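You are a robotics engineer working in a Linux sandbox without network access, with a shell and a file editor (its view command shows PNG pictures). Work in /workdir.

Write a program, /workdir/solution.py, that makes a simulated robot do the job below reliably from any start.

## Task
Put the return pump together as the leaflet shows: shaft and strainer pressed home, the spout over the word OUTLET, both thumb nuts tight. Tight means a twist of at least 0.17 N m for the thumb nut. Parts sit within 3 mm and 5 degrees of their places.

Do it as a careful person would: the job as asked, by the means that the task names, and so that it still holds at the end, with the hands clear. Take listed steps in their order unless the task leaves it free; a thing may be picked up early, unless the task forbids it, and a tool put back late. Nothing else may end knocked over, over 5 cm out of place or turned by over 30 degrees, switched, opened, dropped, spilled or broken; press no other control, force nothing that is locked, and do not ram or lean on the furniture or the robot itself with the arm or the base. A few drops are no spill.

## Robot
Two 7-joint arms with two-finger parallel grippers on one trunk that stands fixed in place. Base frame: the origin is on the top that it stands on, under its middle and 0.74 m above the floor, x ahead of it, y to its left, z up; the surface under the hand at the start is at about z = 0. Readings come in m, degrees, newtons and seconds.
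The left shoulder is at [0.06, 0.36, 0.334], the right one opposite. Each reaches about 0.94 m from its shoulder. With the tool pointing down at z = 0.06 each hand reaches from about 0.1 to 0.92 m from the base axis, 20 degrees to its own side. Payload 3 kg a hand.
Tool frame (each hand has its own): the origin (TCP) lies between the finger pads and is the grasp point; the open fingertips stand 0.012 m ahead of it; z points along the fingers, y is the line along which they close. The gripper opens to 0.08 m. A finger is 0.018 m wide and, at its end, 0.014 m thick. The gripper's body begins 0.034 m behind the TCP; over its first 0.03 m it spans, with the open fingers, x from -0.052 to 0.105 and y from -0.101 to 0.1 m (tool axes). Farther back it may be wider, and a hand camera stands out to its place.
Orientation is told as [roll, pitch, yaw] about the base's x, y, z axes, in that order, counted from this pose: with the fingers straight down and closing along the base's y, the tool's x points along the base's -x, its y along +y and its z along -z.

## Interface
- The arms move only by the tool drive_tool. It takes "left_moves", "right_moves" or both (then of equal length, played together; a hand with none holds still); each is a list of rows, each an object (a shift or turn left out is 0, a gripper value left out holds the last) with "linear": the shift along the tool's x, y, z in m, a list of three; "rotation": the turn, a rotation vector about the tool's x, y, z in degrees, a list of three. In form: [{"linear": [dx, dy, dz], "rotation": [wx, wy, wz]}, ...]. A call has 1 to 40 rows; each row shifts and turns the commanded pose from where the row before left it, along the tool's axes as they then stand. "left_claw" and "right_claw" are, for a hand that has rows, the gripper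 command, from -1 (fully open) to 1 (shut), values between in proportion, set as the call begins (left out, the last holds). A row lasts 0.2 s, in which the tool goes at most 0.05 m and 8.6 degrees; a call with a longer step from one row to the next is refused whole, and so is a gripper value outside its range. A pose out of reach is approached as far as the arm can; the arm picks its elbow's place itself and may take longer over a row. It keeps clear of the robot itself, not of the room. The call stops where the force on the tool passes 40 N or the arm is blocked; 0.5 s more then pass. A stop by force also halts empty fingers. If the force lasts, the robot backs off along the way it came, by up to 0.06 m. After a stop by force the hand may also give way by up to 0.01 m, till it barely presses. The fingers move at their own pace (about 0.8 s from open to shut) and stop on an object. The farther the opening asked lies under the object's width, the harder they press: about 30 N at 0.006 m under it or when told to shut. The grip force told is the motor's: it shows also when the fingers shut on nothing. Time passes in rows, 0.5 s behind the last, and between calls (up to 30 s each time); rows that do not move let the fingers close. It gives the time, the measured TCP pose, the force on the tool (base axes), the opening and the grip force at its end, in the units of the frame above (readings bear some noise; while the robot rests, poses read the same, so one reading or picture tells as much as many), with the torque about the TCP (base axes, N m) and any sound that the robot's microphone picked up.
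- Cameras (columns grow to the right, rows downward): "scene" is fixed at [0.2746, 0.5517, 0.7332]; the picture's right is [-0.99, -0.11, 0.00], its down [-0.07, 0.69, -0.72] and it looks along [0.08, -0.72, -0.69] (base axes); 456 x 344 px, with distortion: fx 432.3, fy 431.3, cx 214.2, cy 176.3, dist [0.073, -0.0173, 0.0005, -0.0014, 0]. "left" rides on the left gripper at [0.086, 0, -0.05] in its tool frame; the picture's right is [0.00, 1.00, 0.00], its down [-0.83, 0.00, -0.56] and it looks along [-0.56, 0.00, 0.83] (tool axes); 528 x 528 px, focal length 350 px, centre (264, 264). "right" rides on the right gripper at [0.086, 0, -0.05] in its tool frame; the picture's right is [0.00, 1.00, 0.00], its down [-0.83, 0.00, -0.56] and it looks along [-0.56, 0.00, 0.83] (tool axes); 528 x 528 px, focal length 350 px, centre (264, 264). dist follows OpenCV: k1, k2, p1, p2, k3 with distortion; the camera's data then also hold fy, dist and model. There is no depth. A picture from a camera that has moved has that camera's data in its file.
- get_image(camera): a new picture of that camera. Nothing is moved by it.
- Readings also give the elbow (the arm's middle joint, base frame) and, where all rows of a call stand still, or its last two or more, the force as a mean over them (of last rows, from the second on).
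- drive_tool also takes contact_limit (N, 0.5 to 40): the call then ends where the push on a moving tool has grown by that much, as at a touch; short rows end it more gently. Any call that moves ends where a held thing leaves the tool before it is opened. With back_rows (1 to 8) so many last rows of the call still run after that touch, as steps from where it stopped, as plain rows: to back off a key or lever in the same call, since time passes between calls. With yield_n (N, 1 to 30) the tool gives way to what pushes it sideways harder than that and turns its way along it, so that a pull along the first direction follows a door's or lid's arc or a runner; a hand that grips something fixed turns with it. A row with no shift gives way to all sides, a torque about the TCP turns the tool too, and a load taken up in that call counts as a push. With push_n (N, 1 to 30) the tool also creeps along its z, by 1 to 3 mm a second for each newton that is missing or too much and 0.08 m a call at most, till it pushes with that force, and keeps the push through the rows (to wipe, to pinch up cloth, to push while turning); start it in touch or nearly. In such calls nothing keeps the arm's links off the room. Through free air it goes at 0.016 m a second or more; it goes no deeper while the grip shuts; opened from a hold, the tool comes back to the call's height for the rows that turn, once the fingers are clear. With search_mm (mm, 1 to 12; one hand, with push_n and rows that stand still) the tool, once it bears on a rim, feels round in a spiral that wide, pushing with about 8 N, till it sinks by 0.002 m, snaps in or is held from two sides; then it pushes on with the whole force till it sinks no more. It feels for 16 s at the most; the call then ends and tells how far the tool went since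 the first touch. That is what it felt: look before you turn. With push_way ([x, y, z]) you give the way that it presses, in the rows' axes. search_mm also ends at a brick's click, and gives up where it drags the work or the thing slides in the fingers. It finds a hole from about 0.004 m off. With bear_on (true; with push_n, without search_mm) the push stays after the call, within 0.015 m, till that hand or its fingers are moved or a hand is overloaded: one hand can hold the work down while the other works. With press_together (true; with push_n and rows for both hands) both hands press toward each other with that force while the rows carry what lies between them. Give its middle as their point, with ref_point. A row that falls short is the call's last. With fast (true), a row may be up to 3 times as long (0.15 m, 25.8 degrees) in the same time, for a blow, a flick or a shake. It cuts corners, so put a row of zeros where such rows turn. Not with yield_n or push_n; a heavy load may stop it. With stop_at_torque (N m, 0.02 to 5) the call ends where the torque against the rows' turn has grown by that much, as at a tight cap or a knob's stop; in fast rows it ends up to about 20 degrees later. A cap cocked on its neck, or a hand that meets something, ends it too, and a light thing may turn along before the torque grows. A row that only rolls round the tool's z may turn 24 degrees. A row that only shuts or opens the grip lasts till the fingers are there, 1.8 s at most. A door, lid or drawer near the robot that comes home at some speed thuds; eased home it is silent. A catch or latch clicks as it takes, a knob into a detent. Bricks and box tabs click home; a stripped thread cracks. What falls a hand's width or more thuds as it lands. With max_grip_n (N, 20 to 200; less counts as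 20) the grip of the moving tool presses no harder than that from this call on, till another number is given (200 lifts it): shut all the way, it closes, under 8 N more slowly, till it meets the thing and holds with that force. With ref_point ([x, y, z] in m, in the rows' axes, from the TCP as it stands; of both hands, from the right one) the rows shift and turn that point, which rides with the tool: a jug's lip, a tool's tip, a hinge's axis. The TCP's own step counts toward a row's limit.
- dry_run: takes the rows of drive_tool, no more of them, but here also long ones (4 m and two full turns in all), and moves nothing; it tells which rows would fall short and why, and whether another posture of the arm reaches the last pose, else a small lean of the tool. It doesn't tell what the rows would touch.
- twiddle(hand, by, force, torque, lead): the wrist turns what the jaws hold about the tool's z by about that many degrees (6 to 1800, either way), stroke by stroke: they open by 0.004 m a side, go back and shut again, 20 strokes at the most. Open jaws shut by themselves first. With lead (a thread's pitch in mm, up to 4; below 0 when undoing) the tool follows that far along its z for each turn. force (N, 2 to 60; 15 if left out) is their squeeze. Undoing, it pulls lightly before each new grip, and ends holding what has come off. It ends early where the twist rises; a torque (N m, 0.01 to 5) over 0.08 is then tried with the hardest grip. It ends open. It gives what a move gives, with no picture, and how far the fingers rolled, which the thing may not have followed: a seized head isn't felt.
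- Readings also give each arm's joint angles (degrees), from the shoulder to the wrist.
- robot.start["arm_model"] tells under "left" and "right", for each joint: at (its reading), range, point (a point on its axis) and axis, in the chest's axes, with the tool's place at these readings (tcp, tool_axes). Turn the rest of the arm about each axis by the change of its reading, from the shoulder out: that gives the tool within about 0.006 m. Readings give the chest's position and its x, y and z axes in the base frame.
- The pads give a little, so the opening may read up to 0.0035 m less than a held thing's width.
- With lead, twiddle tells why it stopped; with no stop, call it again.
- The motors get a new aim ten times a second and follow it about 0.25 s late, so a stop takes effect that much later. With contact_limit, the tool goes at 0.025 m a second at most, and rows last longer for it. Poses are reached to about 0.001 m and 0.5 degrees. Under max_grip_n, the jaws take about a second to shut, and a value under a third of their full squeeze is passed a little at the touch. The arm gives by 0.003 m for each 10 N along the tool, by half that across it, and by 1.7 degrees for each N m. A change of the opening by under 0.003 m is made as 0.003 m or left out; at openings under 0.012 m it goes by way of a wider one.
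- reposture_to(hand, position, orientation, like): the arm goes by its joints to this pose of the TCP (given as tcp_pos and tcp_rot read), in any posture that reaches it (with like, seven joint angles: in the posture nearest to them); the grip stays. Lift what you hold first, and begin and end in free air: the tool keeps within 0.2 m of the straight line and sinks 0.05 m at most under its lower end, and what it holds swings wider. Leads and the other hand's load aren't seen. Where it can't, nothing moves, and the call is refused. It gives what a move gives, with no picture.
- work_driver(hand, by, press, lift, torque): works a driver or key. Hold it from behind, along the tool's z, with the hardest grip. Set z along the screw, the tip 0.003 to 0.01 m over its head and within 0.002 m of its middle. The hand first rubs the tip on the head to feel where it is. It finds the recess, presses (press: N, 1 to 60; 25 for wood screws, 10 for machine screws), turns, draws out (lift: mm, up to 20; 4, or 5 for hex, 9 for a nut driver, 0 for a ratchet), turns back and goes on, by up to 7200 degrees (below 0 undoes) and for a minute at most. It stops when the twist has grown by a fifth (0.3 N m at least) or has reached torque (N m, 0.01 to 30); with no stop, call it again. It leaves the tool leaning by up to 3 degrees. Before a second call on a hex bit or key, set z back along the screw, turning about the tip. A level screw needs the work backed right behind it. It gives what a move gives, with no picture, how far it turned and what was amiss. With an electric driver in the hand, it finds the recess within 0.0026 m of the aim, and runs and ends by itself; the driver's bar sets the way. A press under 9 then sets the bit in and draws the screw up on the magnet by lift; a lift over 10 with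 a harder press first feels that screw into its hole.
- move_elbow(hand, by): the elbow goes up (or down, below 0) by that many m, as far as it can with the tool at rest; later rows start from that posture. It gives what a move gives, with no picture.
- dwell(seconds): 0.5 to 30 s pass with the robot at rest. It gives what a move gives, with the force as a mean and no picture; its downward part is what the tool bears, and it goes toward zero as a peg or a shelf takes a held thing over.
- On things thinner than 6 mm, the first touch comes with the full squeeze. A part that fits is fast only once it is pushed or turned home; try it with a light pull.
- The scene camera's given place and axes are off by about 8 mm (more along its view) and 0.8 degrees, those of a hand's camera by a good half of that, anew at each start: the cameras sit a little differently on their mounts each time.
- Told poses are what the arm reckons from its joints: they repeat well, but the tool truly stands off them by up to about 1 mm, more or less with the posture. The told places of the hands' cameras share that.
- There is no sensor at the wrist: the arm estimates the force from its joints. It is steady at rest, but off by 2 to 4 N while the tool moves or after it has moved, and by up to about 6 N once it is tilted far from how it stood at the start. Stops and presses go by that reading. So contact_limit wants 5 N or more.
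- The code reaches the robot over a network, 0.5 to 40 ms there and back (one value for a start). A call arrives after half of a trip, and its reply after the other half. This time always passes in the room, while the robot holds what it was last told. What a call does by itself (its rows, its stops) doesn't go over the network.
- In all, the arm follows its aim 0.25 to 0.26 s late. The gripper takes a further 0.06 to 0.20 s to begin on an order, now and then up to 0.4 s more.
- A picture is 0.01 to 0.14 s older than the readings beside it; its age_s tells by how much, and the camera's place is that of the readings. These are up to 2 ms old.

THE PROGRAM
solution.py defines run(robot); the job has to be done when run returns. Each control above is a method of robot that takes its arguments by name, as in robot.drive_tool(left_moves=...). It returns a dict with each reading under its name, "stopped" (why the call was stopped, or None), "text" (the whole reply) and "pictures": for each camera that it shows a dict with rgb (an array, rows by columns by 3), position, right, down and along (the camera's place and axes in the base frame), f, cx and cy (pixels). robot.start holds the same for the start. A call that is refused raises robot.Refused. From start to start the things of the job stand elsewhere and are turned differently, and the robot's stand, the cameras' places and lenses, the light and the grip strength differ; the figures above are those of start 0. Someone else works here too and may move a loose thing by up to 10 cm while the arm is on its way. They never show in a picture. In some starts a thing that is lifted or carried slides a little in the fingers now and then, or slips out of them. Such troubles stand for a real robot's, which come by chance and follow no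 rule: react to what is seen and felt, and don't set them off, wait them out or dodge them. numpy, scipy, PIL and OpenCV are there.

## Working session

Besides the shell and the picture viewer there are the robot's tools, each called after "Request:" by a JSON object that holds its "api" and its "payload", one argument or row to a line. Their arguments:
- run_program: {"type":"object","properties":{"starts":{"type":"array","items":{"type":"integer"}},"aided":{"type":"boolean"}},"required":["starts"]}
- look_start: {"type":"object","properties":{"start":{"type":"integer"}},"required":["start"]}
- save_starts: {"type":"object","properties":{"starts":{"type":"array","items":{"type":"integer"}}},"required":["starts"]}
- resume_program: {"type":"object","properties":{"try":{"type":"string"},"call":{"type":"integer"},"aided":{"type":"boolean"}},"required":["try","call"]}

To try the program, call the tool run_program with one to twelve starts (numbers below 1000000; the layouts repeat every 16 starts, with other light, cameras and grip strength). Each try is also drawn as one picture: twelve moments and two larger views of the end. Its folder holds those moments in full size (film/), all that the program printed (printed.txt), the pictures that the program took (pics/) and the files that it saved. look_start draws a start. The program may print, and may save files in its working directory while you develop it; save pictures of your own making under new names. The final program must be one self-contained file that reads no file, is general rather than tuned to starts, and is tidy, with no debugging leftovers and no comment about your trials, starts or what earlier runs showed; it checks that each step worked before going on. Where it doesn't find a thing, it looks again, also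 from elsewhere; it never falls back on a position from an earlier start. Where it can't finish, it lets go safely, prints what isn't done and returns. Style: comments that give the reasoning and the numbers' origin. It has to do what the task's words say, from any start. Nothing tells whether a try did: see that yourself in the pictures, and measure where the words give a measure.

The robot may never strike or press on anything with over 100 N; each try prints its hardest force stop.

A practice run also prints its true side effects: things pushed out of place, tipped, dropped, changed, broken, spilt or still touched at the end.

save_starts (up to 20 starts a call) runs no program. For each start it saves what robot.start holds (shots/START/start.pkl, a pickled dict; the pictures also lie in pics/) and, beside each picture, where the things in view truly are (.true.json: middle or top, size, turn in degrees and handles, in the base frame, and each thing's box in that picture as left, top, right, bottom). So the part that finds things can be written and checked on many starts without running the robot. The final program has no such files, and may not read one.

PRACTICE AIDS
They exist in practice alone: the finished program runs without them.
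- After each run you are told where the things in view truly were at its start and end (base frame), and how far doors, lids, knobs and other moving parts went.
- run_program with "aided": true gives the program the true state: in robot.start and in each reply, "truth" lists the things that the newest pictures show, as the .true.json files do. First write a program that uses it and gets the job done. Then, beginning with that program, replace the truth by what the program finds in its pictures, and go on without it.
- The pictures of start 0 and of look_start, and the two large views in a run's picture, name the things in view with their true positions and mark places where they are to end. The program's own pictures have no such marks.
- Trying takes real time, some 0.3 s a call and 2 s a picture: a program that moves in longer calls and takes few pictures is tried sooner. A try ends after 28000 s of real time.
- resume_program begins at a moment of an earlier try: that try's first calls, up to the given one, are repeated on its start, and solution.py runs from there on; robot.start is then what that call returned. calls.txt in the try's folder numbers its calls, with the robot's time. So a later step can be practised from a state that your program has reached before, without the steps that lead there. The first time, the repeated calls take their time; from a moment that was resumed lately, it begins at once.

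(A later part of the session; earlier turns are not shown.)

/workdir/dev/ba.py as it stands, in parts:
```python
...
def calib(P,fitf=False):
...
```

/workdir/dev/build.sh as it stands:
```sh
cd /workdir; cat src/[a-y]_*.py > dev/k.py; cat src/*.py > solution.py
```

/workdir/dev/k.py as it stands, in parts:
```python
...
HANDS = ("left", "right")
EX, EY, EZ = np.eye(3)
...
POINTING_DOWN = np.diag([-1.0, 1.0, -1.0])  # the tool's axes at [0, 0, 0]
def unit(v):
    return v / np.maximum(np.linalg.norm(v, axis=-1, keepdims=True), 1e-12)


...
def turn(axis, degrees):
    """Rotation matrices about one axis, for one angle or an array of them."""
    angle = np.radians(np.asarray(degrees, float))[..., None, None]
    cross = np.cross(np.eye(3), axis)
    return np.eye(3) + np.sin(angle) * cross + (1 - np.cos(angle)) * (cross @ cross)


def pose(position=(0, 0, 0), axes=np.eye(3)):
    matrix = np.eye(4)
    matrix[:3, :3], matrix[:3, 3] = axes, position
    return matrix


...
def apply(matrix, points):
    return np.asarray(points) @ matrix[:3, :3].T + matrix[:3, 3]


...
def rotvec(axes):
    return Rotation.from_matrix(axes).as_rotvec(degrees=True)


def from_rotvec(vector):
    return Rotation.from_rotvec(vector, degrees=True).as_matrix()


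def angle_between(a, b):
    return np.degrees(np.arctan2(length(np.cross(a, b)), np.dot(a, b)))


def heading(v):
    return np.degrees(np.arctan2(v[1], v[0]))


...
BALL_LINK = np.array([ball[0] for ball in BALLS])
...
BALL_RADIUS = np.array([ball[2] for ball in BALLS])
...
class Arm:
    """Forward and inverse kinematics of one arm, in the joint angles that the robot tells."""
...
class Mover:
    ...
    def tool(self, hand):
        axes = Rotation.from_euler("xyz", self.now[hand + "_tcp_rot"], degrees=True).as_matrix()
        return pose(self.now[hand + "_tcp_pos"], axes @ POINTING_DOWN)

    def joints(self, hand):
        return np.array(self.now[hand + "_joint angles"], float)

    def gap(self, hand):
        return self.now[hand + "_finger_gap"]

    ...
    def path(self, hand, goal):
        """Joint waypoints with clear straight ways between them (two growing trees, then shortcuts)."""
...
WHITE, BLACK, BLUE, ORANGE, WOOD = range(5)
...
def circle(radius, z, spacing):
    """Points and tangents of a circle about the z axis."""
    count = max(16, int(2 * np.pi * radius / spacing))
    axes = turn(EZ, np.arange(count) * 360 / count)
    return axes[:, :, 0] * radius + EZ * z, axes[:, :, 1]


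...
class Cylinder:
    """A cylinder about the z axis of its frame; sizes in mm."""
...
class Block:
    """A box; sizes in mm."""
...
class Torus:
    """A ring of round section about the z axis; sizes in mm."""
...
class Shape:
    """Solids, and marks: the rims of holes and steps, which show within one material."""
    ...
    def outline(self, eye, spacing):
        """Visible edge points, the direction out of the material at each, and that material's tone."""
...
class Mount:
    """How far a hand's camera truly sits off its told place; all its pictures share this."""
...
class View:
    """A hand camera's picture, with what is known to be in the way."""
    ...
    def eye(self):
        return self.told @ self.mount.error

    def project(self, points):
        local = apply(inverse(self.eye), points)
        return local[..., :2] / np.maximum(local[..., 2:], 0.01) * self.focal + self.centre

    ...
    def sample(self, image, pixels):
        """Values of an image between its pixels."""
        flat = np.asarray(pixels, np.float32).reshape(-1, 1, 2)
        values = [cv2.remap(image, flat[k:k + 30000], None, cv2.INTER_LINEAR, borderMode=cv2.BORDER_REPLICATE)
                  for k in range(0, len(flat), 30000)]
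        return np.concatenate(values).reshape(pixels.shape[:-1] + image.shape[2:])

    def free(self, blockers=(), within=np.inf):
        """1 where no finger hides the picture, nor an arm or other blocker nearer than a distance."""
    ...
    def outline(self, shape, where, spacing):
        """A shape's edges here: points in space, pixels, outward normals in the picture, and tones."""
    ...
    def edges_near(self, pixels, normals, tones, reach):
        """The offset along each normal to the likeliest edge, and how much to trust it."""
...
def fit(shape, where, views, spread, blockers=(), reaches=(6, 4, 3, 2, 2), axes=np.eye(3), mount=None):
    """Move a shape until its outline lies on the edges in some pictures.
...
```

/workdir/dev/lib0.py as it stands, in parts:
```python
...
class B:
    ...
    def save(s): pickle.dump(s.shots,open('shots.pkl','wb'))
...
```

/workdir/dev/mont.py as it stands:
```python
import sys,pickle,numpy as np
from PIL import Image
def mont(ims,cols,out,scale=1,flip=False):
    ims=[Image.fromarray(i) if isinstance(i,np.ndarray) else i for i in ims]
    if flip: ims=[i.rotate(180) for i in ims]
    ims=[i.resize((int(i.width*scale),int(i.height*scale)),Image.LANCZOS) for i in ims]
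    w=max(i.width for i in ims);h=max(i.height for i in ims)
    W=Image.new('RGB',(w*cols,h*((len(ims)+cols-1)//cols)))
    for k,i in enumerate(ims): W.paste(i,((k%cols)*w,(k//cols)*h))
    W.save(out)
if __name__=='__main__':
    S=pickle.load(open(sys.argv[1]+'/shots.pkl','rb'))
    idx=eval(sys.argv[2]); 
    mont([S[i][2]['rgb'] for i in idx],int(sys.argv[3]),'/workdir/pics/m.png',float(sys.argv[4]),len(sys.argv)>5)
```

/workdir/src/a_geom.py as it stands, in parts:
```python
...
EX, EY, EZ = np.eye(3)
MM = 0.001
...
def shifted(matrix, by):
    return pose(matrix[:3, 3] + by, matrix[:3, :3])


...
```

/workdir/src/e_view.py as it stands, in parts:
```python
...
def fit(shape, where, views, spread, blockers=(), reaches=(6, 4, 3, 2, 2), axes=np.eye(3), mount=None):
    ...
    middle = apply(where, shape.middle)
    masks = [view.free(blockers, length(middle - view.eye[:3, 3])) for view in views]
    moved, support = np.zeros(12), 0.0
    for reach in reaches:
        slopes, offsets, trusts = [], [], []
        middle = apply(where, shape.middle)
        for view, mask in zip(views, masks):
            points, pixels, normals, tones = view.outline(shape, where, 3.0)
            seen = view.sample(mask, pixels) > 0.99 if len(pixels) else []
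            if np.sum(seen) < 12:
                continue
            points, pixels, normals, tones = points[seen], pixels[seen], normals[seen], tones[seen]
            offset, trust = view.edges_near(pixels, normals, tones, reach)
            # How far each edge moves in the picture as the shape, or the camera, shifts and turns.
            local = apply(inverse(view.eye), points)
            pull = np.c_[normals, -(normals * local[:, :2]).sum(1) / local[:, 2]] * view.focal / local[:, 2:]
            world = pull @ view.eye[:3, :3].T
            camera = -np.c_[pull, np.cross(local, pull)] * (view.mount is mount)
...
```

```bash
cd /workdir; cat > dev/util.py <<'E'
import sys,pickle,json,glob,time
from k import *
from mont import mont
np.set_printoptions(suppress=True,linewidth=170)
ST=pickle.load(open('/workdir/shots/0/start.pkl','rb'))
ARMS={h:Arm(h,ST) for h in HANDS}
SPH=unit(np.array([n for n in itertools.product((-1,0,1),repeat=3) if any(n)],float))
def mkview(s,mounts):
    h,p,now=s[:3]
    T=pose(now[h+'_tcp_pos'],Rotation.from_euler('xyz',now[h+'_tcp_rot'],degrees=True).as_matrix()@POINTING_DOWN)
    balls=[c+1.05*r*SPH for a in HANDS for c,r,l in zip(ARMS[a].balls(np.array(now[a+'_joint angles']))[0],BALL_RADIUS,BALL_LINK) if a!=h or l<=3]
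    v=View(p,mounts[h],T,now[h+'_finger_gap'],balls); v.raw=p['rgb']; v.hand=h; return v
def draw(v,items,zoom=3,half=None,gamma=0.7,reach=2):
    c=v.project(apply(items[0][1],items[0][0].middle)); pts=v.project(apply(items[0][1],items[0][0].corners))
    half=half or int(abs(pts-c).max())+8; zoom=zoom if zoom<20 else zoom/(2*half)
    M=np.array([[zoom,0,(half-c[0])*zoom],[0,zoom,(half-c[1])*zoom]]); n=int(2*half*zoom)
    im=cv2.warpAffine((255*(v.raw/255.)**gamma).astype(np.uint8),M,(n,n),flags=cv2.INTER_CUBIC)
    for sh,T in items:
        P,px,N,t=v.outline(sh,T,3.0)
        if not len(P): continue
        o,w=v.edges_near(px,N,t,reach)
        for p,a,b in zip(px@M[:,:2].T+M[:,2],o,w):
            cv2.circle(im,(int(p[0]*16),int(p[1]*16)),14,(0,255,0) if b>0.12 and abs(a)<0.7 else (255,0,0),-1,cv2.LINE_AA,4)
    return im
def plane(v,o,ex,ey,xr,yr,ppm=6,gamma=0.55,grid=10):
    import vz
    class C: pass
    c=C(); c.proj=v.project; c.rgb=v.raw
    return vz.plane(c,o,ex,ey,xr,yr,ppm,gamma,grid)
def cost(sh,T,views,blockers=()):
    tot=n=0
    for v in views:
        if not hasattr(v,'m'): v.m=v.free(blockers,0.3)
        P,px,N,t=v.outline(sh,T,2.5); s=v.sample(v.m,px)>0.99
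        o,w=v.edges_near(px[s],N[s],t[s],2); tot+=(w*np.exp(-0.5*(o/0.6)**2)).sum(); n+=w.sum()
    return -tot/n
def tune(make,p,T,views,spread,rounds=3,mount=None,step=0.35):
    p=dict(p)
    for r in range(rounds):
        T,s=fit(make(p),T,views,spread,mount=mount)
        for k in p:
            d=np.array([-2,-1,0,1,2])*step; c=[cost(make({**p,k:p[k]+x}),T,views) for x in d]
            a=np.polyfit(d,c,2); p[k]=round(float(p[k]+(np.clip(-a[1]/2/a[0],d[0],d[-1]) if a[0]>0 else d[np.argmin(c)])),2)
        print(round(s,3),round(cost(make(p),T,views),3),p,(T[:3,3]*1000).round(2),rotvec(T[:3,:3]).round(2))
    return p,T
E
python3 - <<'E'
import sys; sys.path.insert(0,'dev')
from util import *
S=pickle.load(open('runs/008_start0/shots.pkl','rb')); M={h:Mount() for h in HANDS}
x=np.load('dev/x0_left.npy'); M['left'].error=pose(x[:3],from_rotvec(np.degrees(x[3:6]))); M['left'].known=True
V=[mkview(s,M) for s in S]
print([(i,s[3],int(heading(v.eye[:3,2])),int(90-angle_between(v.eye[:3,2],-EZ))) for i,(s,v) in enumerate(zip(S,V))])
def make(p): return Shape(Block(WOOD,(p['pl'],p['pw']),0,p['pz']),Block(BLACK,(p['l'],p['w']),10,p['z1']),Block(BLACK,(p['l2'],p['w2']),10,p['z']),Cylinder(BLACK,p['cd'],80,p['cz']),
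   *[Cylinder(WHITE,p['sd'],p['z'],p['sz'],(s*p['sx'],0,0)) for s in (1,-1)],marks=[(p['cd'],(0,0,p['cz'])),(p['ci'],(0,0,p['cz']))])
p=dict(pl=174,pw=122,pz=10,l=110,w=80,z1=81,l2=104,w2=74,z=84,cd=46,ci=41,cz=89,sd=6,sz=102,sx=46)
VB=V[:14]
p,T=tune(make,p,pose((0.29,-0.12,0),turn(EZ,-90)),VB,[.003,.003,0,0,0,2],4,M['left'])
print((M['left'].error[:3,3]*1000).round(2),rotvec(M['left'].error[:3,:3]).round(3)); np.save('dev/E0_left.npy',M['left'].error)
mont([draw(VB[i],[(make(p),T)],560) for i in (0,4,6,9,11,13)],3,'pics/m.png')
E
```

```text
[(0, 'body', 2, 89), (1, 'body', 64, 89), (2, 'body', -177, 89), (3, 'body', 0, 60), (4, 'body', 59, 59), (5, 'body', 118, 60), (6, 'body', 179, 60), (7, 'body', -120, 60), (8, 'body', -60, 60), (9, 'body', 14, 38), (10, 'body', 59, 37), (11, 'body', -120, 37), (12, 'body', -75, 37), (13, 'body', -30, 37), (14, 'cover', -56, 89), (15, 'cover', 0, 59), (16, 'cover', 118, 60), (17, 'cover', 178, 59), (18, 'cover', -121, 60), (19, 'cover', -60, 59), (20, 'cover', 149, 38), (21, 'cover', -165, 38), (22, 'cover', -120, 38), (23, 'cover', -75, 38), (24, 'imp', -1, 89), (25, 'imp', 0, 60), (26, 'imp', 58, 59), (27, 'imp', 118, 60), (28, 'imp', 179, 60), (29, 'imp', -120, 60), (30, 'imp', -60, 59), (31, 'imp', 14, 38), (32, 'imp', 59, 37), (33, 'imp', 104, 37), (34, 'imp', -120, 38), (35, 'imp', -75, 37), (36, 'imp', -30, 37), (37, 'holder', -56, 89), (38, 'holder', 104, 37), (39, 'holder', 149, 38), (40, 'holder', -165, 37), (41, 'nut', -5, 89), (42, 'nut', -120, 38), (43, 'nut', -75, 38), (44, 'str', 69, 89)]
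0.754 -0.705 {'pl': 173.96, 'pw': 122.0, 'pz': 10.31, 'l': 109.65, 'w': 80.6, 'z1': 80.52, 'l2': 104.7, 'w2': 73.3, 'z': 84.11, 'cd': 46.7, 'ci': 40.86, 'cz': 89.21, 'sd': 6.25, 'sz': 101.3, 'sx': 45.3} [ 290.11 -119.53    0.  ] [  0.    -0.   -90.13]
0.771 -0.753 {'pl': 173.87, 'pw': 121.96, 'pz': 10.52, 'l': 109.11, 'w': 81.08, 'z1': 80.34, 'l2': 105.4, 'w2': 72.6, 'z': 84.08, 'cd': 46.68, 'ci': 40.81, 'cz': 89.4, 'sd': 5.93, 'sz': 100.6, 'sx': 45.47} [ 290.11 -119.56    0.  ] [  0.   -0.  -90.1]
0.78 -0.777 {'pl': 173.78, 'pw': 121.91, 'pz': 10.68, 'l': 108.71, 'w': 81.3, 'z1': 80.27, 'l2': 106.01, 'w2': 72.65, 'z': 83.94, 'cd': 46.66, 'ci': 40.77, 'cz': 89.53, 'sd': 5.95, 'sz': 100.44, 'sx': 45.48} [ 290.08 -119.58    0.  ] [  0.    -0.   -90.04]
0.797 -0.785 {'pl': 173.71, 'pw': 121.87, 'pz': 10.78, 'l': 108.49, 'w': 81.41, 'z1': 80.23, 'l2': 106.23, 'w2': 73.07, 'z': 83.91, 'cd': 46.65, 'ci': 40.74, 'cz': 89.63, 'sd': 5.96, 'sz': 100.46, 'sx': 45.49} [ 290.07 -119.59    0.  ] [  0.    -0.   -90.03]
[1.41 1.12 4.08] [-0.135 -0.608  0.034]
```

View /workdir/pics/m.png

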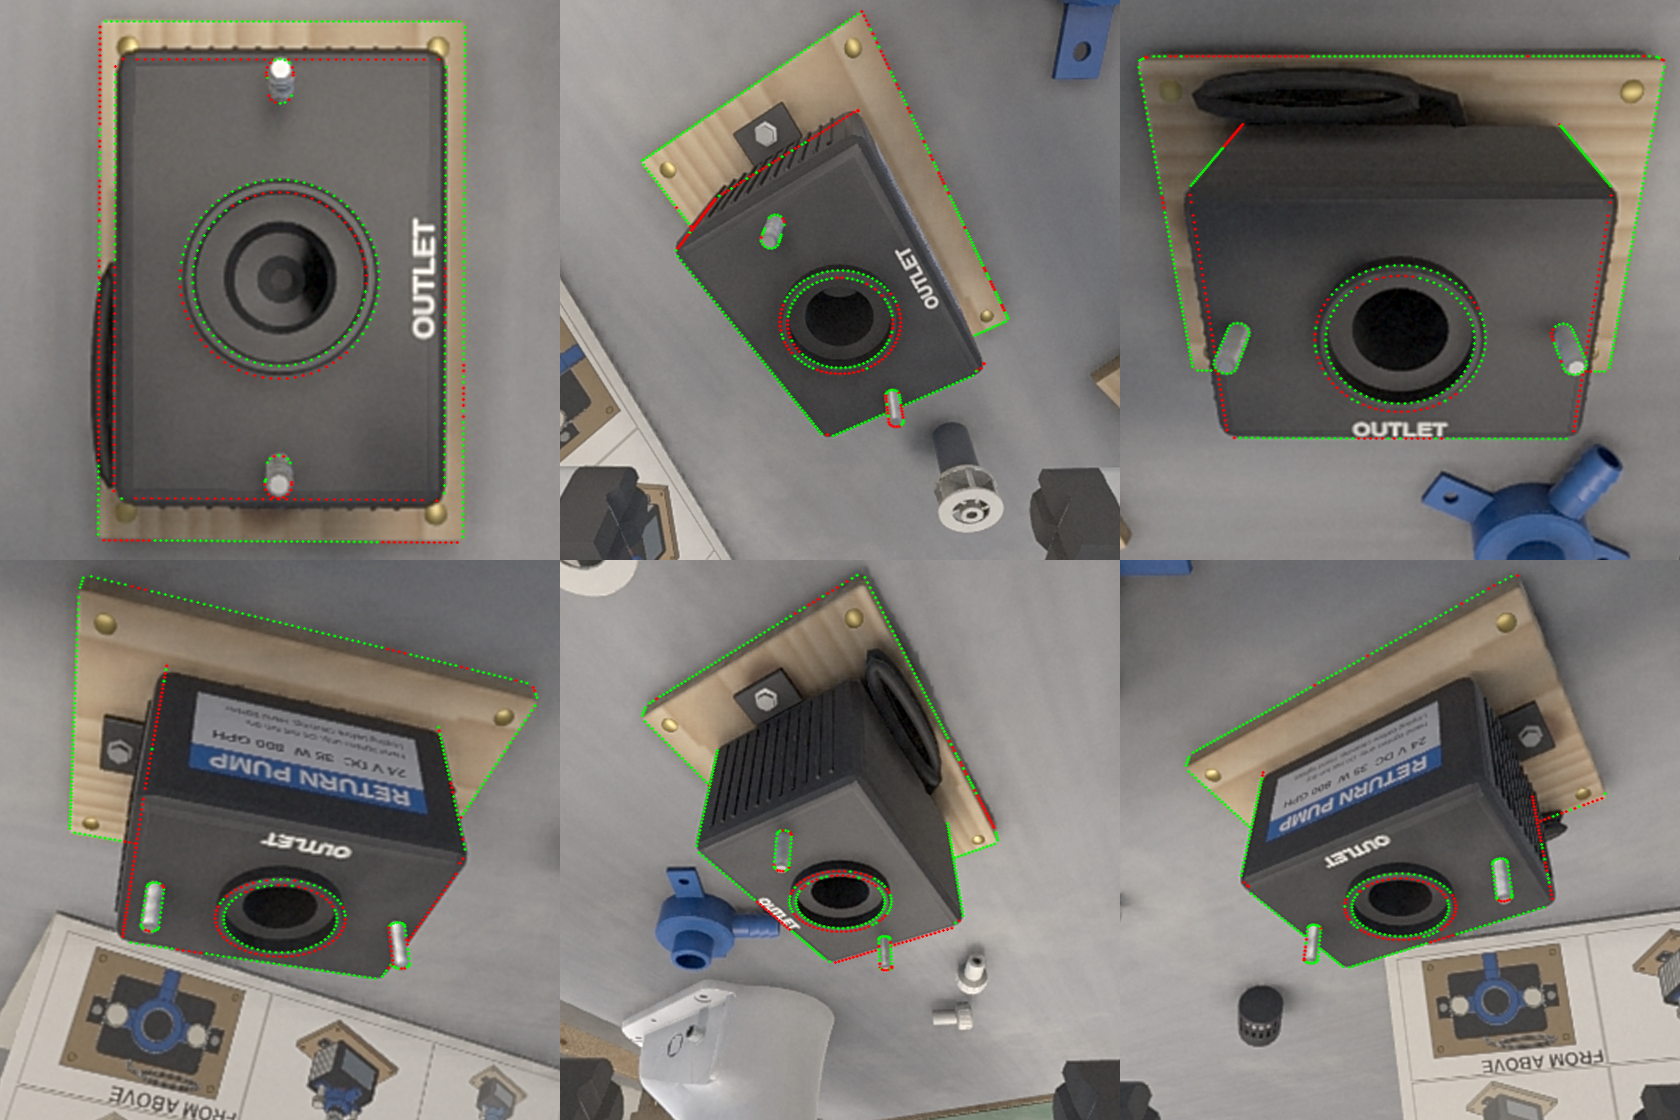

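```bash
cd /workdir; python3 - <<'E'
import sys; sys.path.insert(0,'dev')
from util import *
import ba
S=pickle.load(open('runs/008_start0/shots.pkl','rb')); M={h:Mount() for h in HANDS}
x,_=ba.calib([s[1] for s in S],True)
x,_=ba.calib([s[1] for s in S])
M['left'].error=pose(x[:3],from_rotvec(np.degrees(x[3:6]))); M['left'].known=True;np.save('dev/E0_left.npy',M['left'].error)
V=[mkview(s,M) for s in S]
def make(p): return Shape(Block(WOOD,(p['pl'],p['pw']),p['p0'],p['pz']),Block(BLACK,(p['l'],p['w2']),p['pz'],p['z1']),Block(BLACK,(p['l2'],p['w']),p['pz'],p['z1']),Block(BLACK,(p['l2'],p['w2']),p['pz'],p['z']),Cylinder(BLACK,p['cd'],80,p['cz']),
   *[Cylinder(WHITE,p['sd'],p['z'],p['sz'],(s*p['sx'],0,0)) for s in (1,-1)],marks=[(p['cd'],(0,0,p['cz'])),(p['ci'],(0,0,p['cz']))])
p=dict(pl=174,pw=122,p0=0,pz=10,l=114,w=82,z1=81,l2=108,w2=76,z=84,cd=46,ci=41,cz=89,sd=6,sz=102,sx=46)
VB=V[:14]
p,T=tune(make,p,pose((0.29,-0.12,0),turn(EZ,-90)),VB,[.003,.003,0,0,0,2],4)
o=np.array([0.15,-0.19,0]);ex=turn(EZ,61)@EX;ey=turn(EZ,61)@EY
oi=np.array([0.295,0.044,0])
ims=[draw(VB[6],[(make(p),T)],600),plane(V[14],o+EZ*0.004,ex,ey,(-60,60),(-70,50),5),plane(V[20],o,ex,EZ,(-60,60),(-40,80),5),plane(V[22],o,ey,EZ,(-70,50),(-40,80),5),plane(V[31],oi,V[31].eye[:3,0],EZ,(-40,40),(-10,80),6.6),plane(V[41],[0.285,-0.353,0.0125],turn(EZ,62)@EX,turn(EZ,62)@EY,(-30,30),(-30,30),10)]
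mont(ims,3,'pics/m.png')
E
```

```text
5231 med 0.37221791368423707 [1.01 1.04 0.78] [-0.211 -0.491 -0.066] 0.003642529831657011 sd [0.04 0.06 0.12 0.25 0.18 0.18 0.55]
5231 med 0.3807412092235399 [1.03 1.   1.5 ] [-0.212 -0.498 -0.062] 2.7296305212972e-07 sd [0.04 0.06 0.06 0.25 0.18 0.18 0.01]
0.705 -0.712 {'pl': 174.7, 'pw': 122.7, 'p0': -0.32, 'pz': 10.7, 'l': 114.23, 'w': 82.05, 'z1': 80.68, 'l2': 107.3, 'w2': 76.7, 'z': 83.6, 'cd': 46.7, 'ci': 41.7, 'cz': 89.7, 'sd': 5.78, 'sz': 101.3, 'sx': 46.03} [ 289.89 -119.71   -0.  ] [ -0.     0.   -89.87]
0.805 -0.776 {'pl': 175.4, 'pw': 123.05, 'p0': 0.38, 'pz': 10.53, 'l': 114.37, 'w': 82.31, 'z1': 80.5, 'l2': 106.89, 'w2': 77.14, 'z': 83.46, 'cd': 47.11, 'ci': 41.43, 'cz': 89.9, 'sd': 5.85, 'sz': 101.08, 'sx': 46.02} [ 290.02 -119.7     0.  ] [ -0.    -0.   -89.91]
0.828 -0.783 {'pl': 175.45, 'pw': 123.18, 'p0': 0.09, 'pz': 10.47, 'l': 114.4, 'w': 82.48, 'z1': 80.39, 'l2': 107.18, 'w2': 77.13, 'z': 83.42, 'cd': 47.14, 'ci': 41.3, 'cz': 89.97, 'sd': 5.88, 'sz': 101.04, 'sx': 46.02} [ 290.05 -119.64   -0.  ] [ -0.    -0.   -89.92]
0.832 -0.785 {'pl': 175.48, 'pw': 123.18, 'p0': 0.1, 'pz': 10.46, 'l': 114.46, 'w': 82.56, 'z1': 80.31, 'l2': 107.26, 'w2': 77.11, 'z': 83.4, 'cd': 47.15, 'ci': 41.24, 'cz': 90.0, 'sd': 5.89, 'sz': 101.02, 'sx': 46.02} [ 290.06 -119.63   -0.  ] [  0.    -0.   -89.93]
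```

View /workdir/pics/m.png

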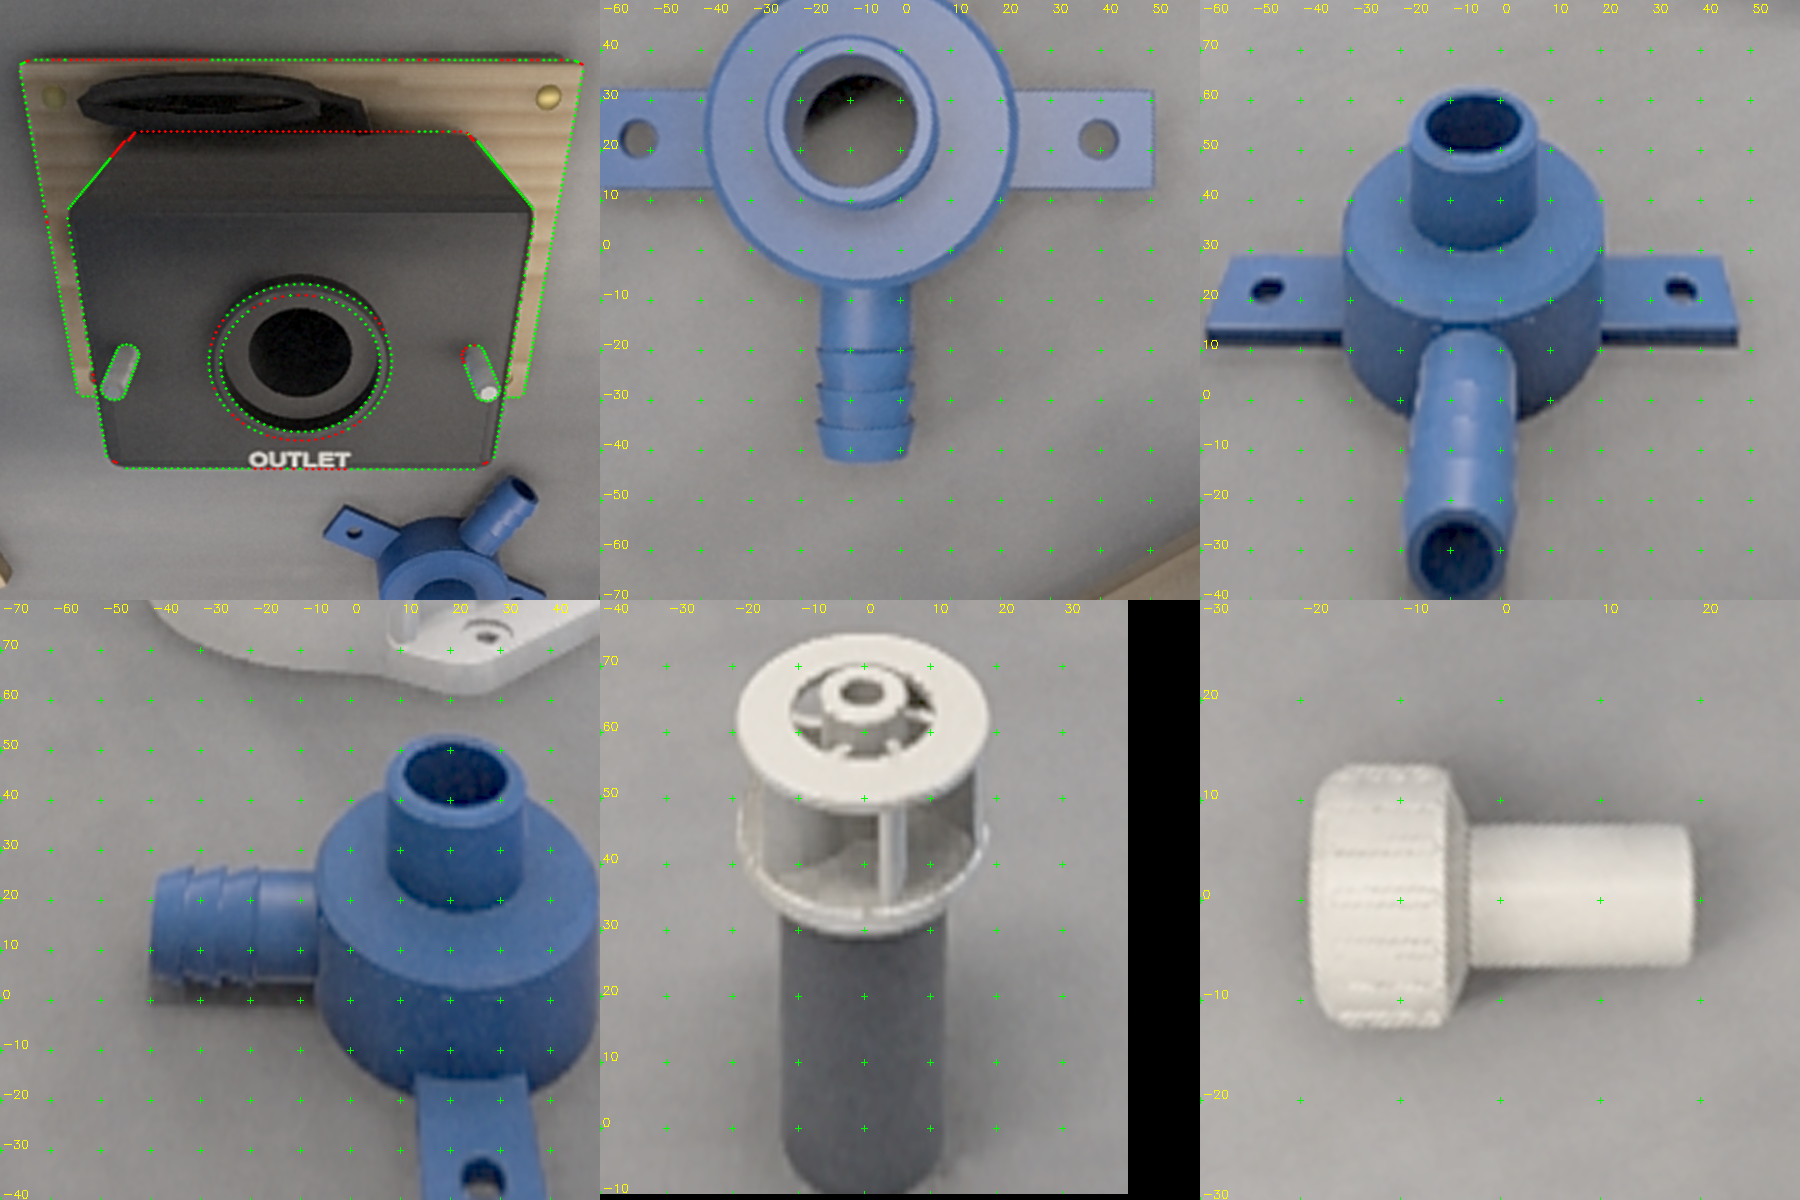

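```bash
cd /workdir; cat > dev/t1.py <<'E'
import sys; sys.path.insert(0,'dev')
from util import *
S=pickle.load(open('runs/008_start0/shots.pkl','rb')); M={h:Mount() for h in HANDS}
M['left'].error=np.load('dev/E0_left.npy'); M['left'].known=True
V=[mkview(s,M) for s in S]
ims=[]
def cover(p): return Shape(Cylinder(BLUE,p['d'],0,p['h']),Cylinder(BLUE,p['di'],20,p['hi']),Block(BLUE,(p['l'],p['w']),p['e0'],p['e1']),
  Cylinder(BLUE,p['ds'],20,p['ls'],(0,0,p['zs']),turn(EX,90)),marks=[(p['dh'],(s*46,0,p['e1'])) for s in (1,-1)]+[(p['dm'],(0,0,p['hi']))])
p=dict(d=55,h=25,di=26,hi=42,l=114,w=20,e0=0.5,e1=4,ds=17.5,ls=62,zs=13,dh=8,dm=20)
T=pose(np.array([0.15,-0.19,0])+turn(EZ,61)@[-0.0065,0.022,0],turn(EZ,61)); VC=V[14:24]
p,T=tune(cover,p,T,VC,[.003,.003,0,0,0,2],5); ims+=[draw(VC[i],[(cover(p),T)],450) for i in (0,6,8)]
def imp(p): return Shape(Cylinder(BLACK,p['dm'],0,p['z0']),Cylinder(WHITE,p['d'],p['z0'],p['z1']),Cylinder(WHITE,p['d'],p['z2'],p['z3']),Cylinder(WHITE,p['dh'],p['z1'],p['z4']),marks=[(p['de'],(0,0,p['z3'])),(p['db'],(0,0,p['z4']))])
p=dict(dm=25,z0=43,z1=45,d=36,z2=60,z3=62,dh=12,z4=66,de=20,db=6.5)
VC=V[24:37]; p,T=tune(imp,p,pose((0.295,0.044,0)),VC,[.003,.003,0,0,0,0],5); ims+=[draw(VC[i],[(imp(p),T)],450) for i in (0,3,7)]
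def hol(p): return Shape(Block(WOOD,(p['l'],p['w']),0,p['z']),Torus(ORANGE,p['D'],p['t'],p['rz']),Cylinder(WHITE,p['sd'],20,p['sz'],(p['sx'],0,0)),Cylinder(WOOD,p['bd'],5,p['bz'],(p['sx'],0,0)))
def hol2(p):
    s=hol(p); s.solids[1].frame=s.solids[1].frame@pose((p['rx']*MM,0,0)); return s
p=dict(l=170,w=80,z=10,D=53,t=4,rz=21,rx=35,sd=6,sz=92,sx=-58,bd=22,bz=28)
VC=V[37:41]+[V[14],V[17],V[21]]; p,T=tune(hol2,p,pose((0.135,0.11,0),turn(EZ,-74)),VC,[.003,.003,0,0,0,2],4); ims+=[draw(VC[i],[(hol2(p),T)],450) for i in (0,2)]
def nut(p): return Shape(Cylinder(WHITE,p['ds'],0,24),Cylinder(WHITE,p['d'],p['z0'],p['z1']),Cylinder(WHITE,p['d2'],p['z2'],p['z3']))
p=dict(ds=14,d=25,z0=24,z1=34.5,d2=20,z2=22,z3=36.5)
R=turn(EZ,62)@turn(EY,-90); VC=V[41:44]+[V[19],V[23]]
p,T=tune(nut,p,pose(np.array([0.285,-0.353,0.0125])-R@EZ*0.018,R),VC,[.003,.003,0.0003,0,0,2],4); ims+=[draw(VC[i],[(nut(p),T)],450) for i in (0,1)]
def st(p): return Shape(Cylinder(BLACK,p['d'],0,p['h']))
p=dict(d=36,h=44); R=turn(EZ,138)@turn(EY,90); VC=V[44:45]+[V[43]]
p,T=tune(st,p,pose(np.array([0.447,-0.345,0.018])-R@EZ*0.022,R),VC,[.003,.003,0.0003,0,0,2],3); ims+=[draw(VC[0],[(st(p),T)],450),plane(VC[0],T[:3,3]+EZ*0.015,T[:3,2],T[:3,1],(-10,55),(-30,30),7,0.4)]
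mont(ims,4,'pics/m.png')
E
python3 dev/t1.py | awk 'NR==5||NR==10||NR==14||NR==18||NR==21'
```

```text
0.601 -0.689 {'d': 52.5, 'h': 24.64, 'di': 24.5, 'hi': 43.24, 'l': 113.72, 'w': 19.72, 'e0': -0.05, 'e1': 4.43, 'ds': 17.49, 'ls': 61.94, 'zs': 15.04, 'dh': 7.32, 'dm': 18.81} [ 127.7  -184.66   -0.  ] [ 0.   -0.   60.89]
0.526 -0.63 {'dm': 24.71, 'z0': 42.96, 'z1': 47.9, 'd': 33.3, 'z2': 57.51, 'z3': 60.26, 'dh': 12.19, 'z4': 65.48, 'de': 19.39, 'db': 6.66} [295.99  43.68  -0.  ] [ 0. -0. -0.]Traceback (most recent call last):
  File "/workdir/dev/t1.py", line 19, in <module>
    VC=V[37:41]+[V[14],V[17],V[21]]; p,T=tune(hol2,p,pose((0.135,0.11,0),turn(EZ,-74)),VC,[.003,.003,0,0,0,2],4); ims+=[draw(VC[i],[(hol2(p),T)],450) for i in (0,2)]
                                         ~~~~^^^^^^^^^^^^^^^^^^^^^^^^^^^^^^^^^^^^^^^^^^^^^^^^^^^^^^^^^^^^^^^^^^^
  File "/workdir/dev/util.py", line 42, in tune
    d=np.array([-2,-1,0,1,2])*step; c=[cost(make({**p,k:p[k]+x}),T,views) for x in d]
                                       ~~~~^^^^^^^^^^^^^^^^^^^^^^^^^^^^^^
  File "/workdir/dev/util.py", line 35, in cost
    o,w=v.edges_near(px[s],N[s],t[s],2); tot+=(w*np.exp(-0.5*(o/0.6)**2)).sum(); n+=w.sum()
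        ~~~~~~~~~~~~^^^^^^^^^^^^^^^^^^^
  File "/workdir/dev/k.py", line 680, in edges_near
    colour = sum(self.sample(self.rgb, line + k * along) for k in (-1.2, 0, 1.2)) / 3
             ~~~^^^^^^^^^^^^^^^^^^^^^^^^^^^^^^^^^^^^^^^^^^^^^^^^^^^^^^^^^^^^^^^^^
  File "/workdir/dev/k.py", line 680, in <genexpr>
    colour = sum(self.sample(self.rgb, line + k * along) for k in (-1.2, 0, 1.2)) / 3
                 ~~~~~~~~~~~^^^^^^^^^^^^^^^^^^^^^^^^^^^^
  File "/workdir/dev/k.py", line 646, in sample
    return np.concatenate(values).reshape(pixels.shape[:-1] + image.shape[2:])
           ~~~~~~~~~~~~~~^^^^^^^^
ValueError: need at least one array to concatenate
```

View /workdir/pics/m.png

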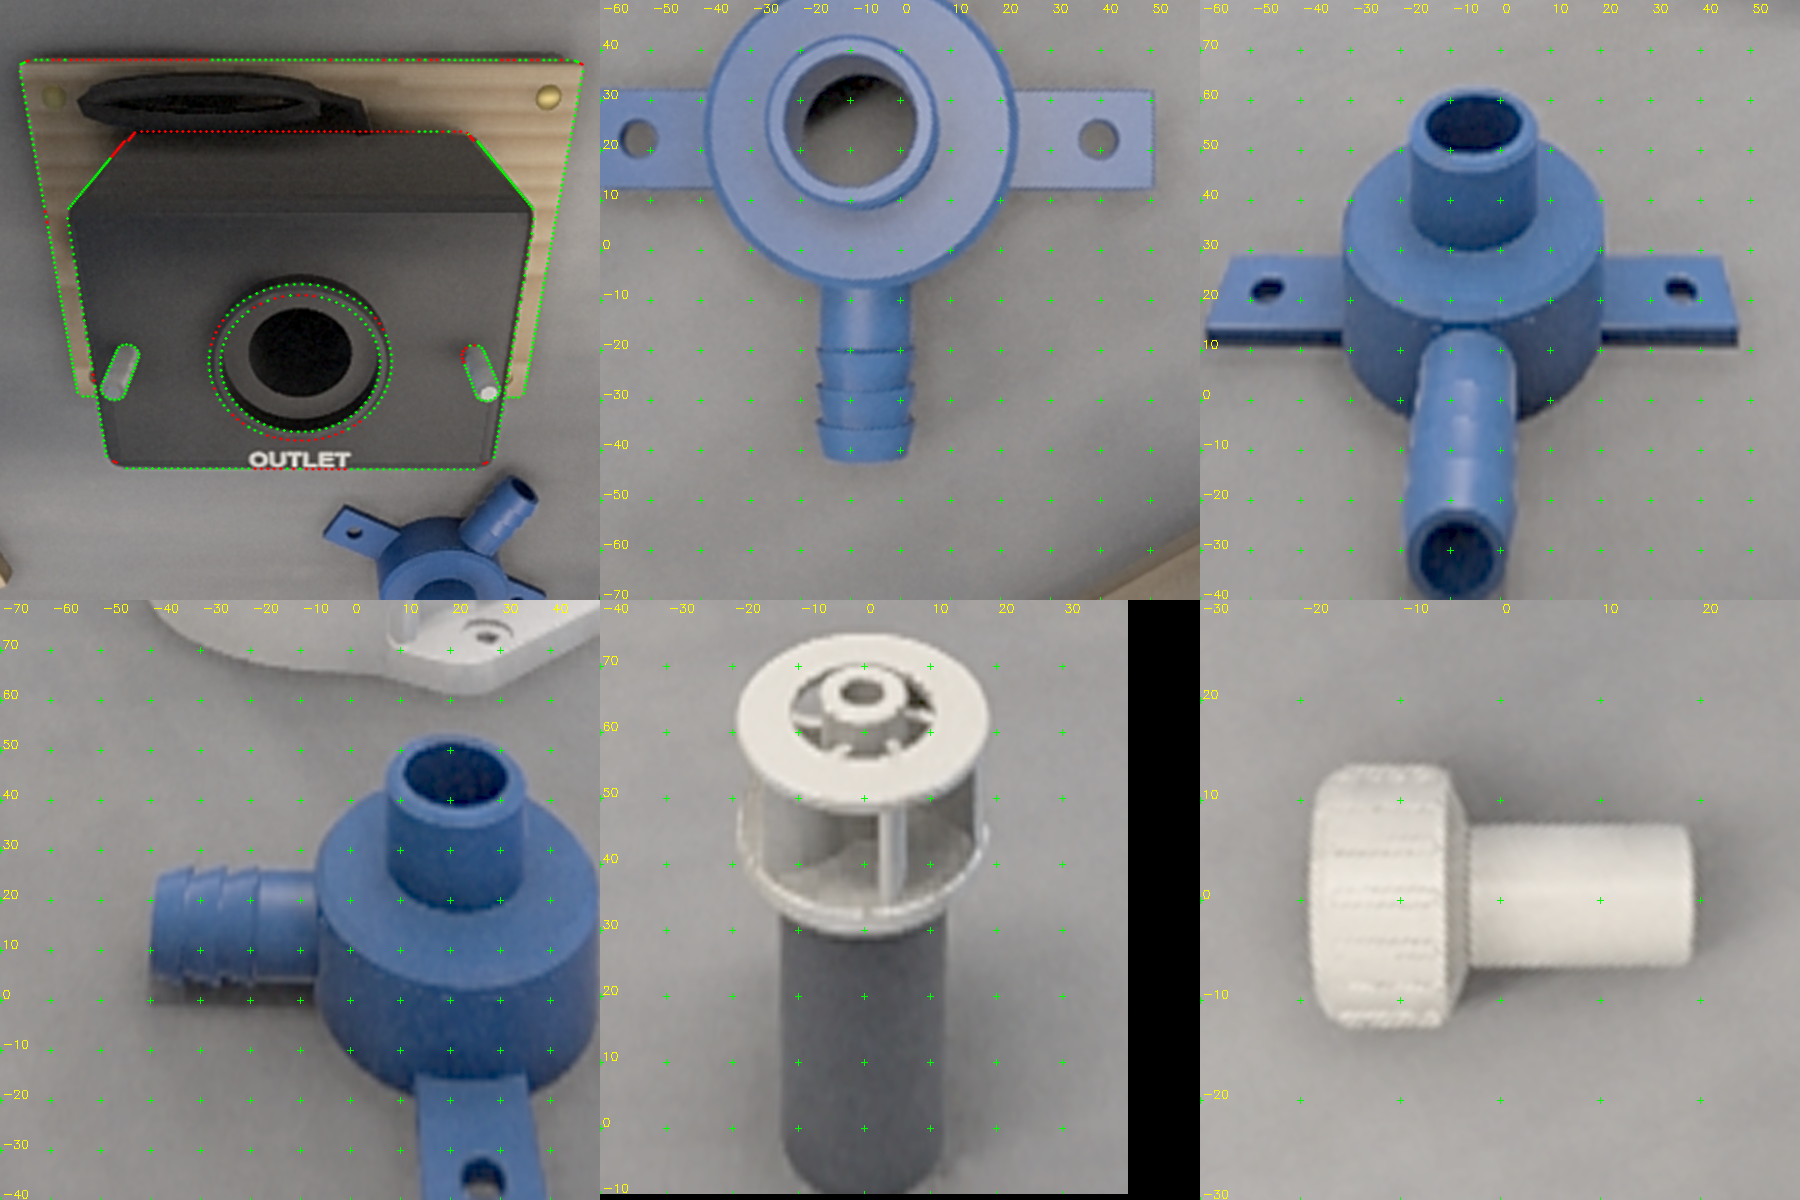

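```bash
cd /workdir; python3 - <<'E'
s=open('src/e_view.py').read()
s=s.replace("""        return np.concatenate(values).reshape(pixels.shape[:-1] + image.shape[2:])""","""        return np.concatenate(values or [[]]).reshape(pixels.shape[:-1] + image.shape[2:])""")
s=s.replace("seen = view.sample(mask, pixels) > 0.99 if len(pixels) else []","seen = view.sample(mask, pixels) > 0.99").replace("np.sum(seen) < 12","seen.sum() < 12")
open('src/e_view.py','w').write(s)
s=open('dev/util.py').read()
s=s.replace("""        T,s=fit(make(p),T,views,spread,mount=mount)
""","""        for v in views:
            if not hasattr(v,'told0'): v.told0=v.told.copy()
            v.told=v.told0.copy()
        T,s=fit(make(p),T,views,spread,mount=mount)
        for v in views:
            U,_=fit(make(p),T,[v],[.0006]*3+[0,0,0],reaches=(3,2,2)); v.told=shifted(v.told,(T-U)[:3,3])
""")
s=s.replace("        o,w=v.edges_near(px[s],N[s],t[s],2); tot","        if s.sum()<5: continue\n        o,w=v.edges_near(px[s],N[s],t[s],2); tot")
open('dev/util.py','w').write(s)
E
sh dev/build.sh; rm pics/m.png; python3 dev/t1.py | awk 'NR==5||NR==10||NR==14||NR==18||NR==21'
```

```text
0.618 -0.719 {'d': 52.5, 'h': 24.68, 'di': 24.55, 'hi': 43.27, 'l': 113.71, 'w': 19.88, 'e0': 0.27, 'e1': 4.43, 'ds': 17.43, 'ls': 61.29, 'zs': 14.2, 'dh': 7.33, 'dm': 18.55} [ 127.75 -184.65   -0.  ] [ 0.   -0.   60.89]
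0.548 -0.611 {'dm': 24.82, 'z0': 43.53, 'z1': 48.08, 'd': 36.92, 'z2': 56.83, 'z3': 60.18, 'dh': 12.46, 'z4': 65.31, 'de': 18.77, 'db': 6.65} [296.04  43.64   0.  ] [ 0. -0.  0.]
0.941 -0.904 {'l': 169.28, 'w': 79.38, 'z': 9.82, 'D': 52.2, 't': 4.27, 'rz': 20.98, 'rx': 35.02, 'sd': 6.04, 'sz': 91.56, 'sx': -57.67, 'bd': 19.94, 'bz': 28.51} [135.22 110.74  -0.  ] [  0.     0.   -73.88]
0.846 -0.882 {'ds': 14.09, 'd': 25.85, 'z0': 23.38, 'z1': 33.59, 'd2': 20.76, 'z2': 21.42, 'z3': 36.33} [ 293.15 -336.48   12.14] [ 48.39 -80.25  48.39]
0.976 -0.885 {'d': 35.49, 'h': 43.1} [ 462.93 -359.06   17.84] [-102.77   39.5   102.77]
```

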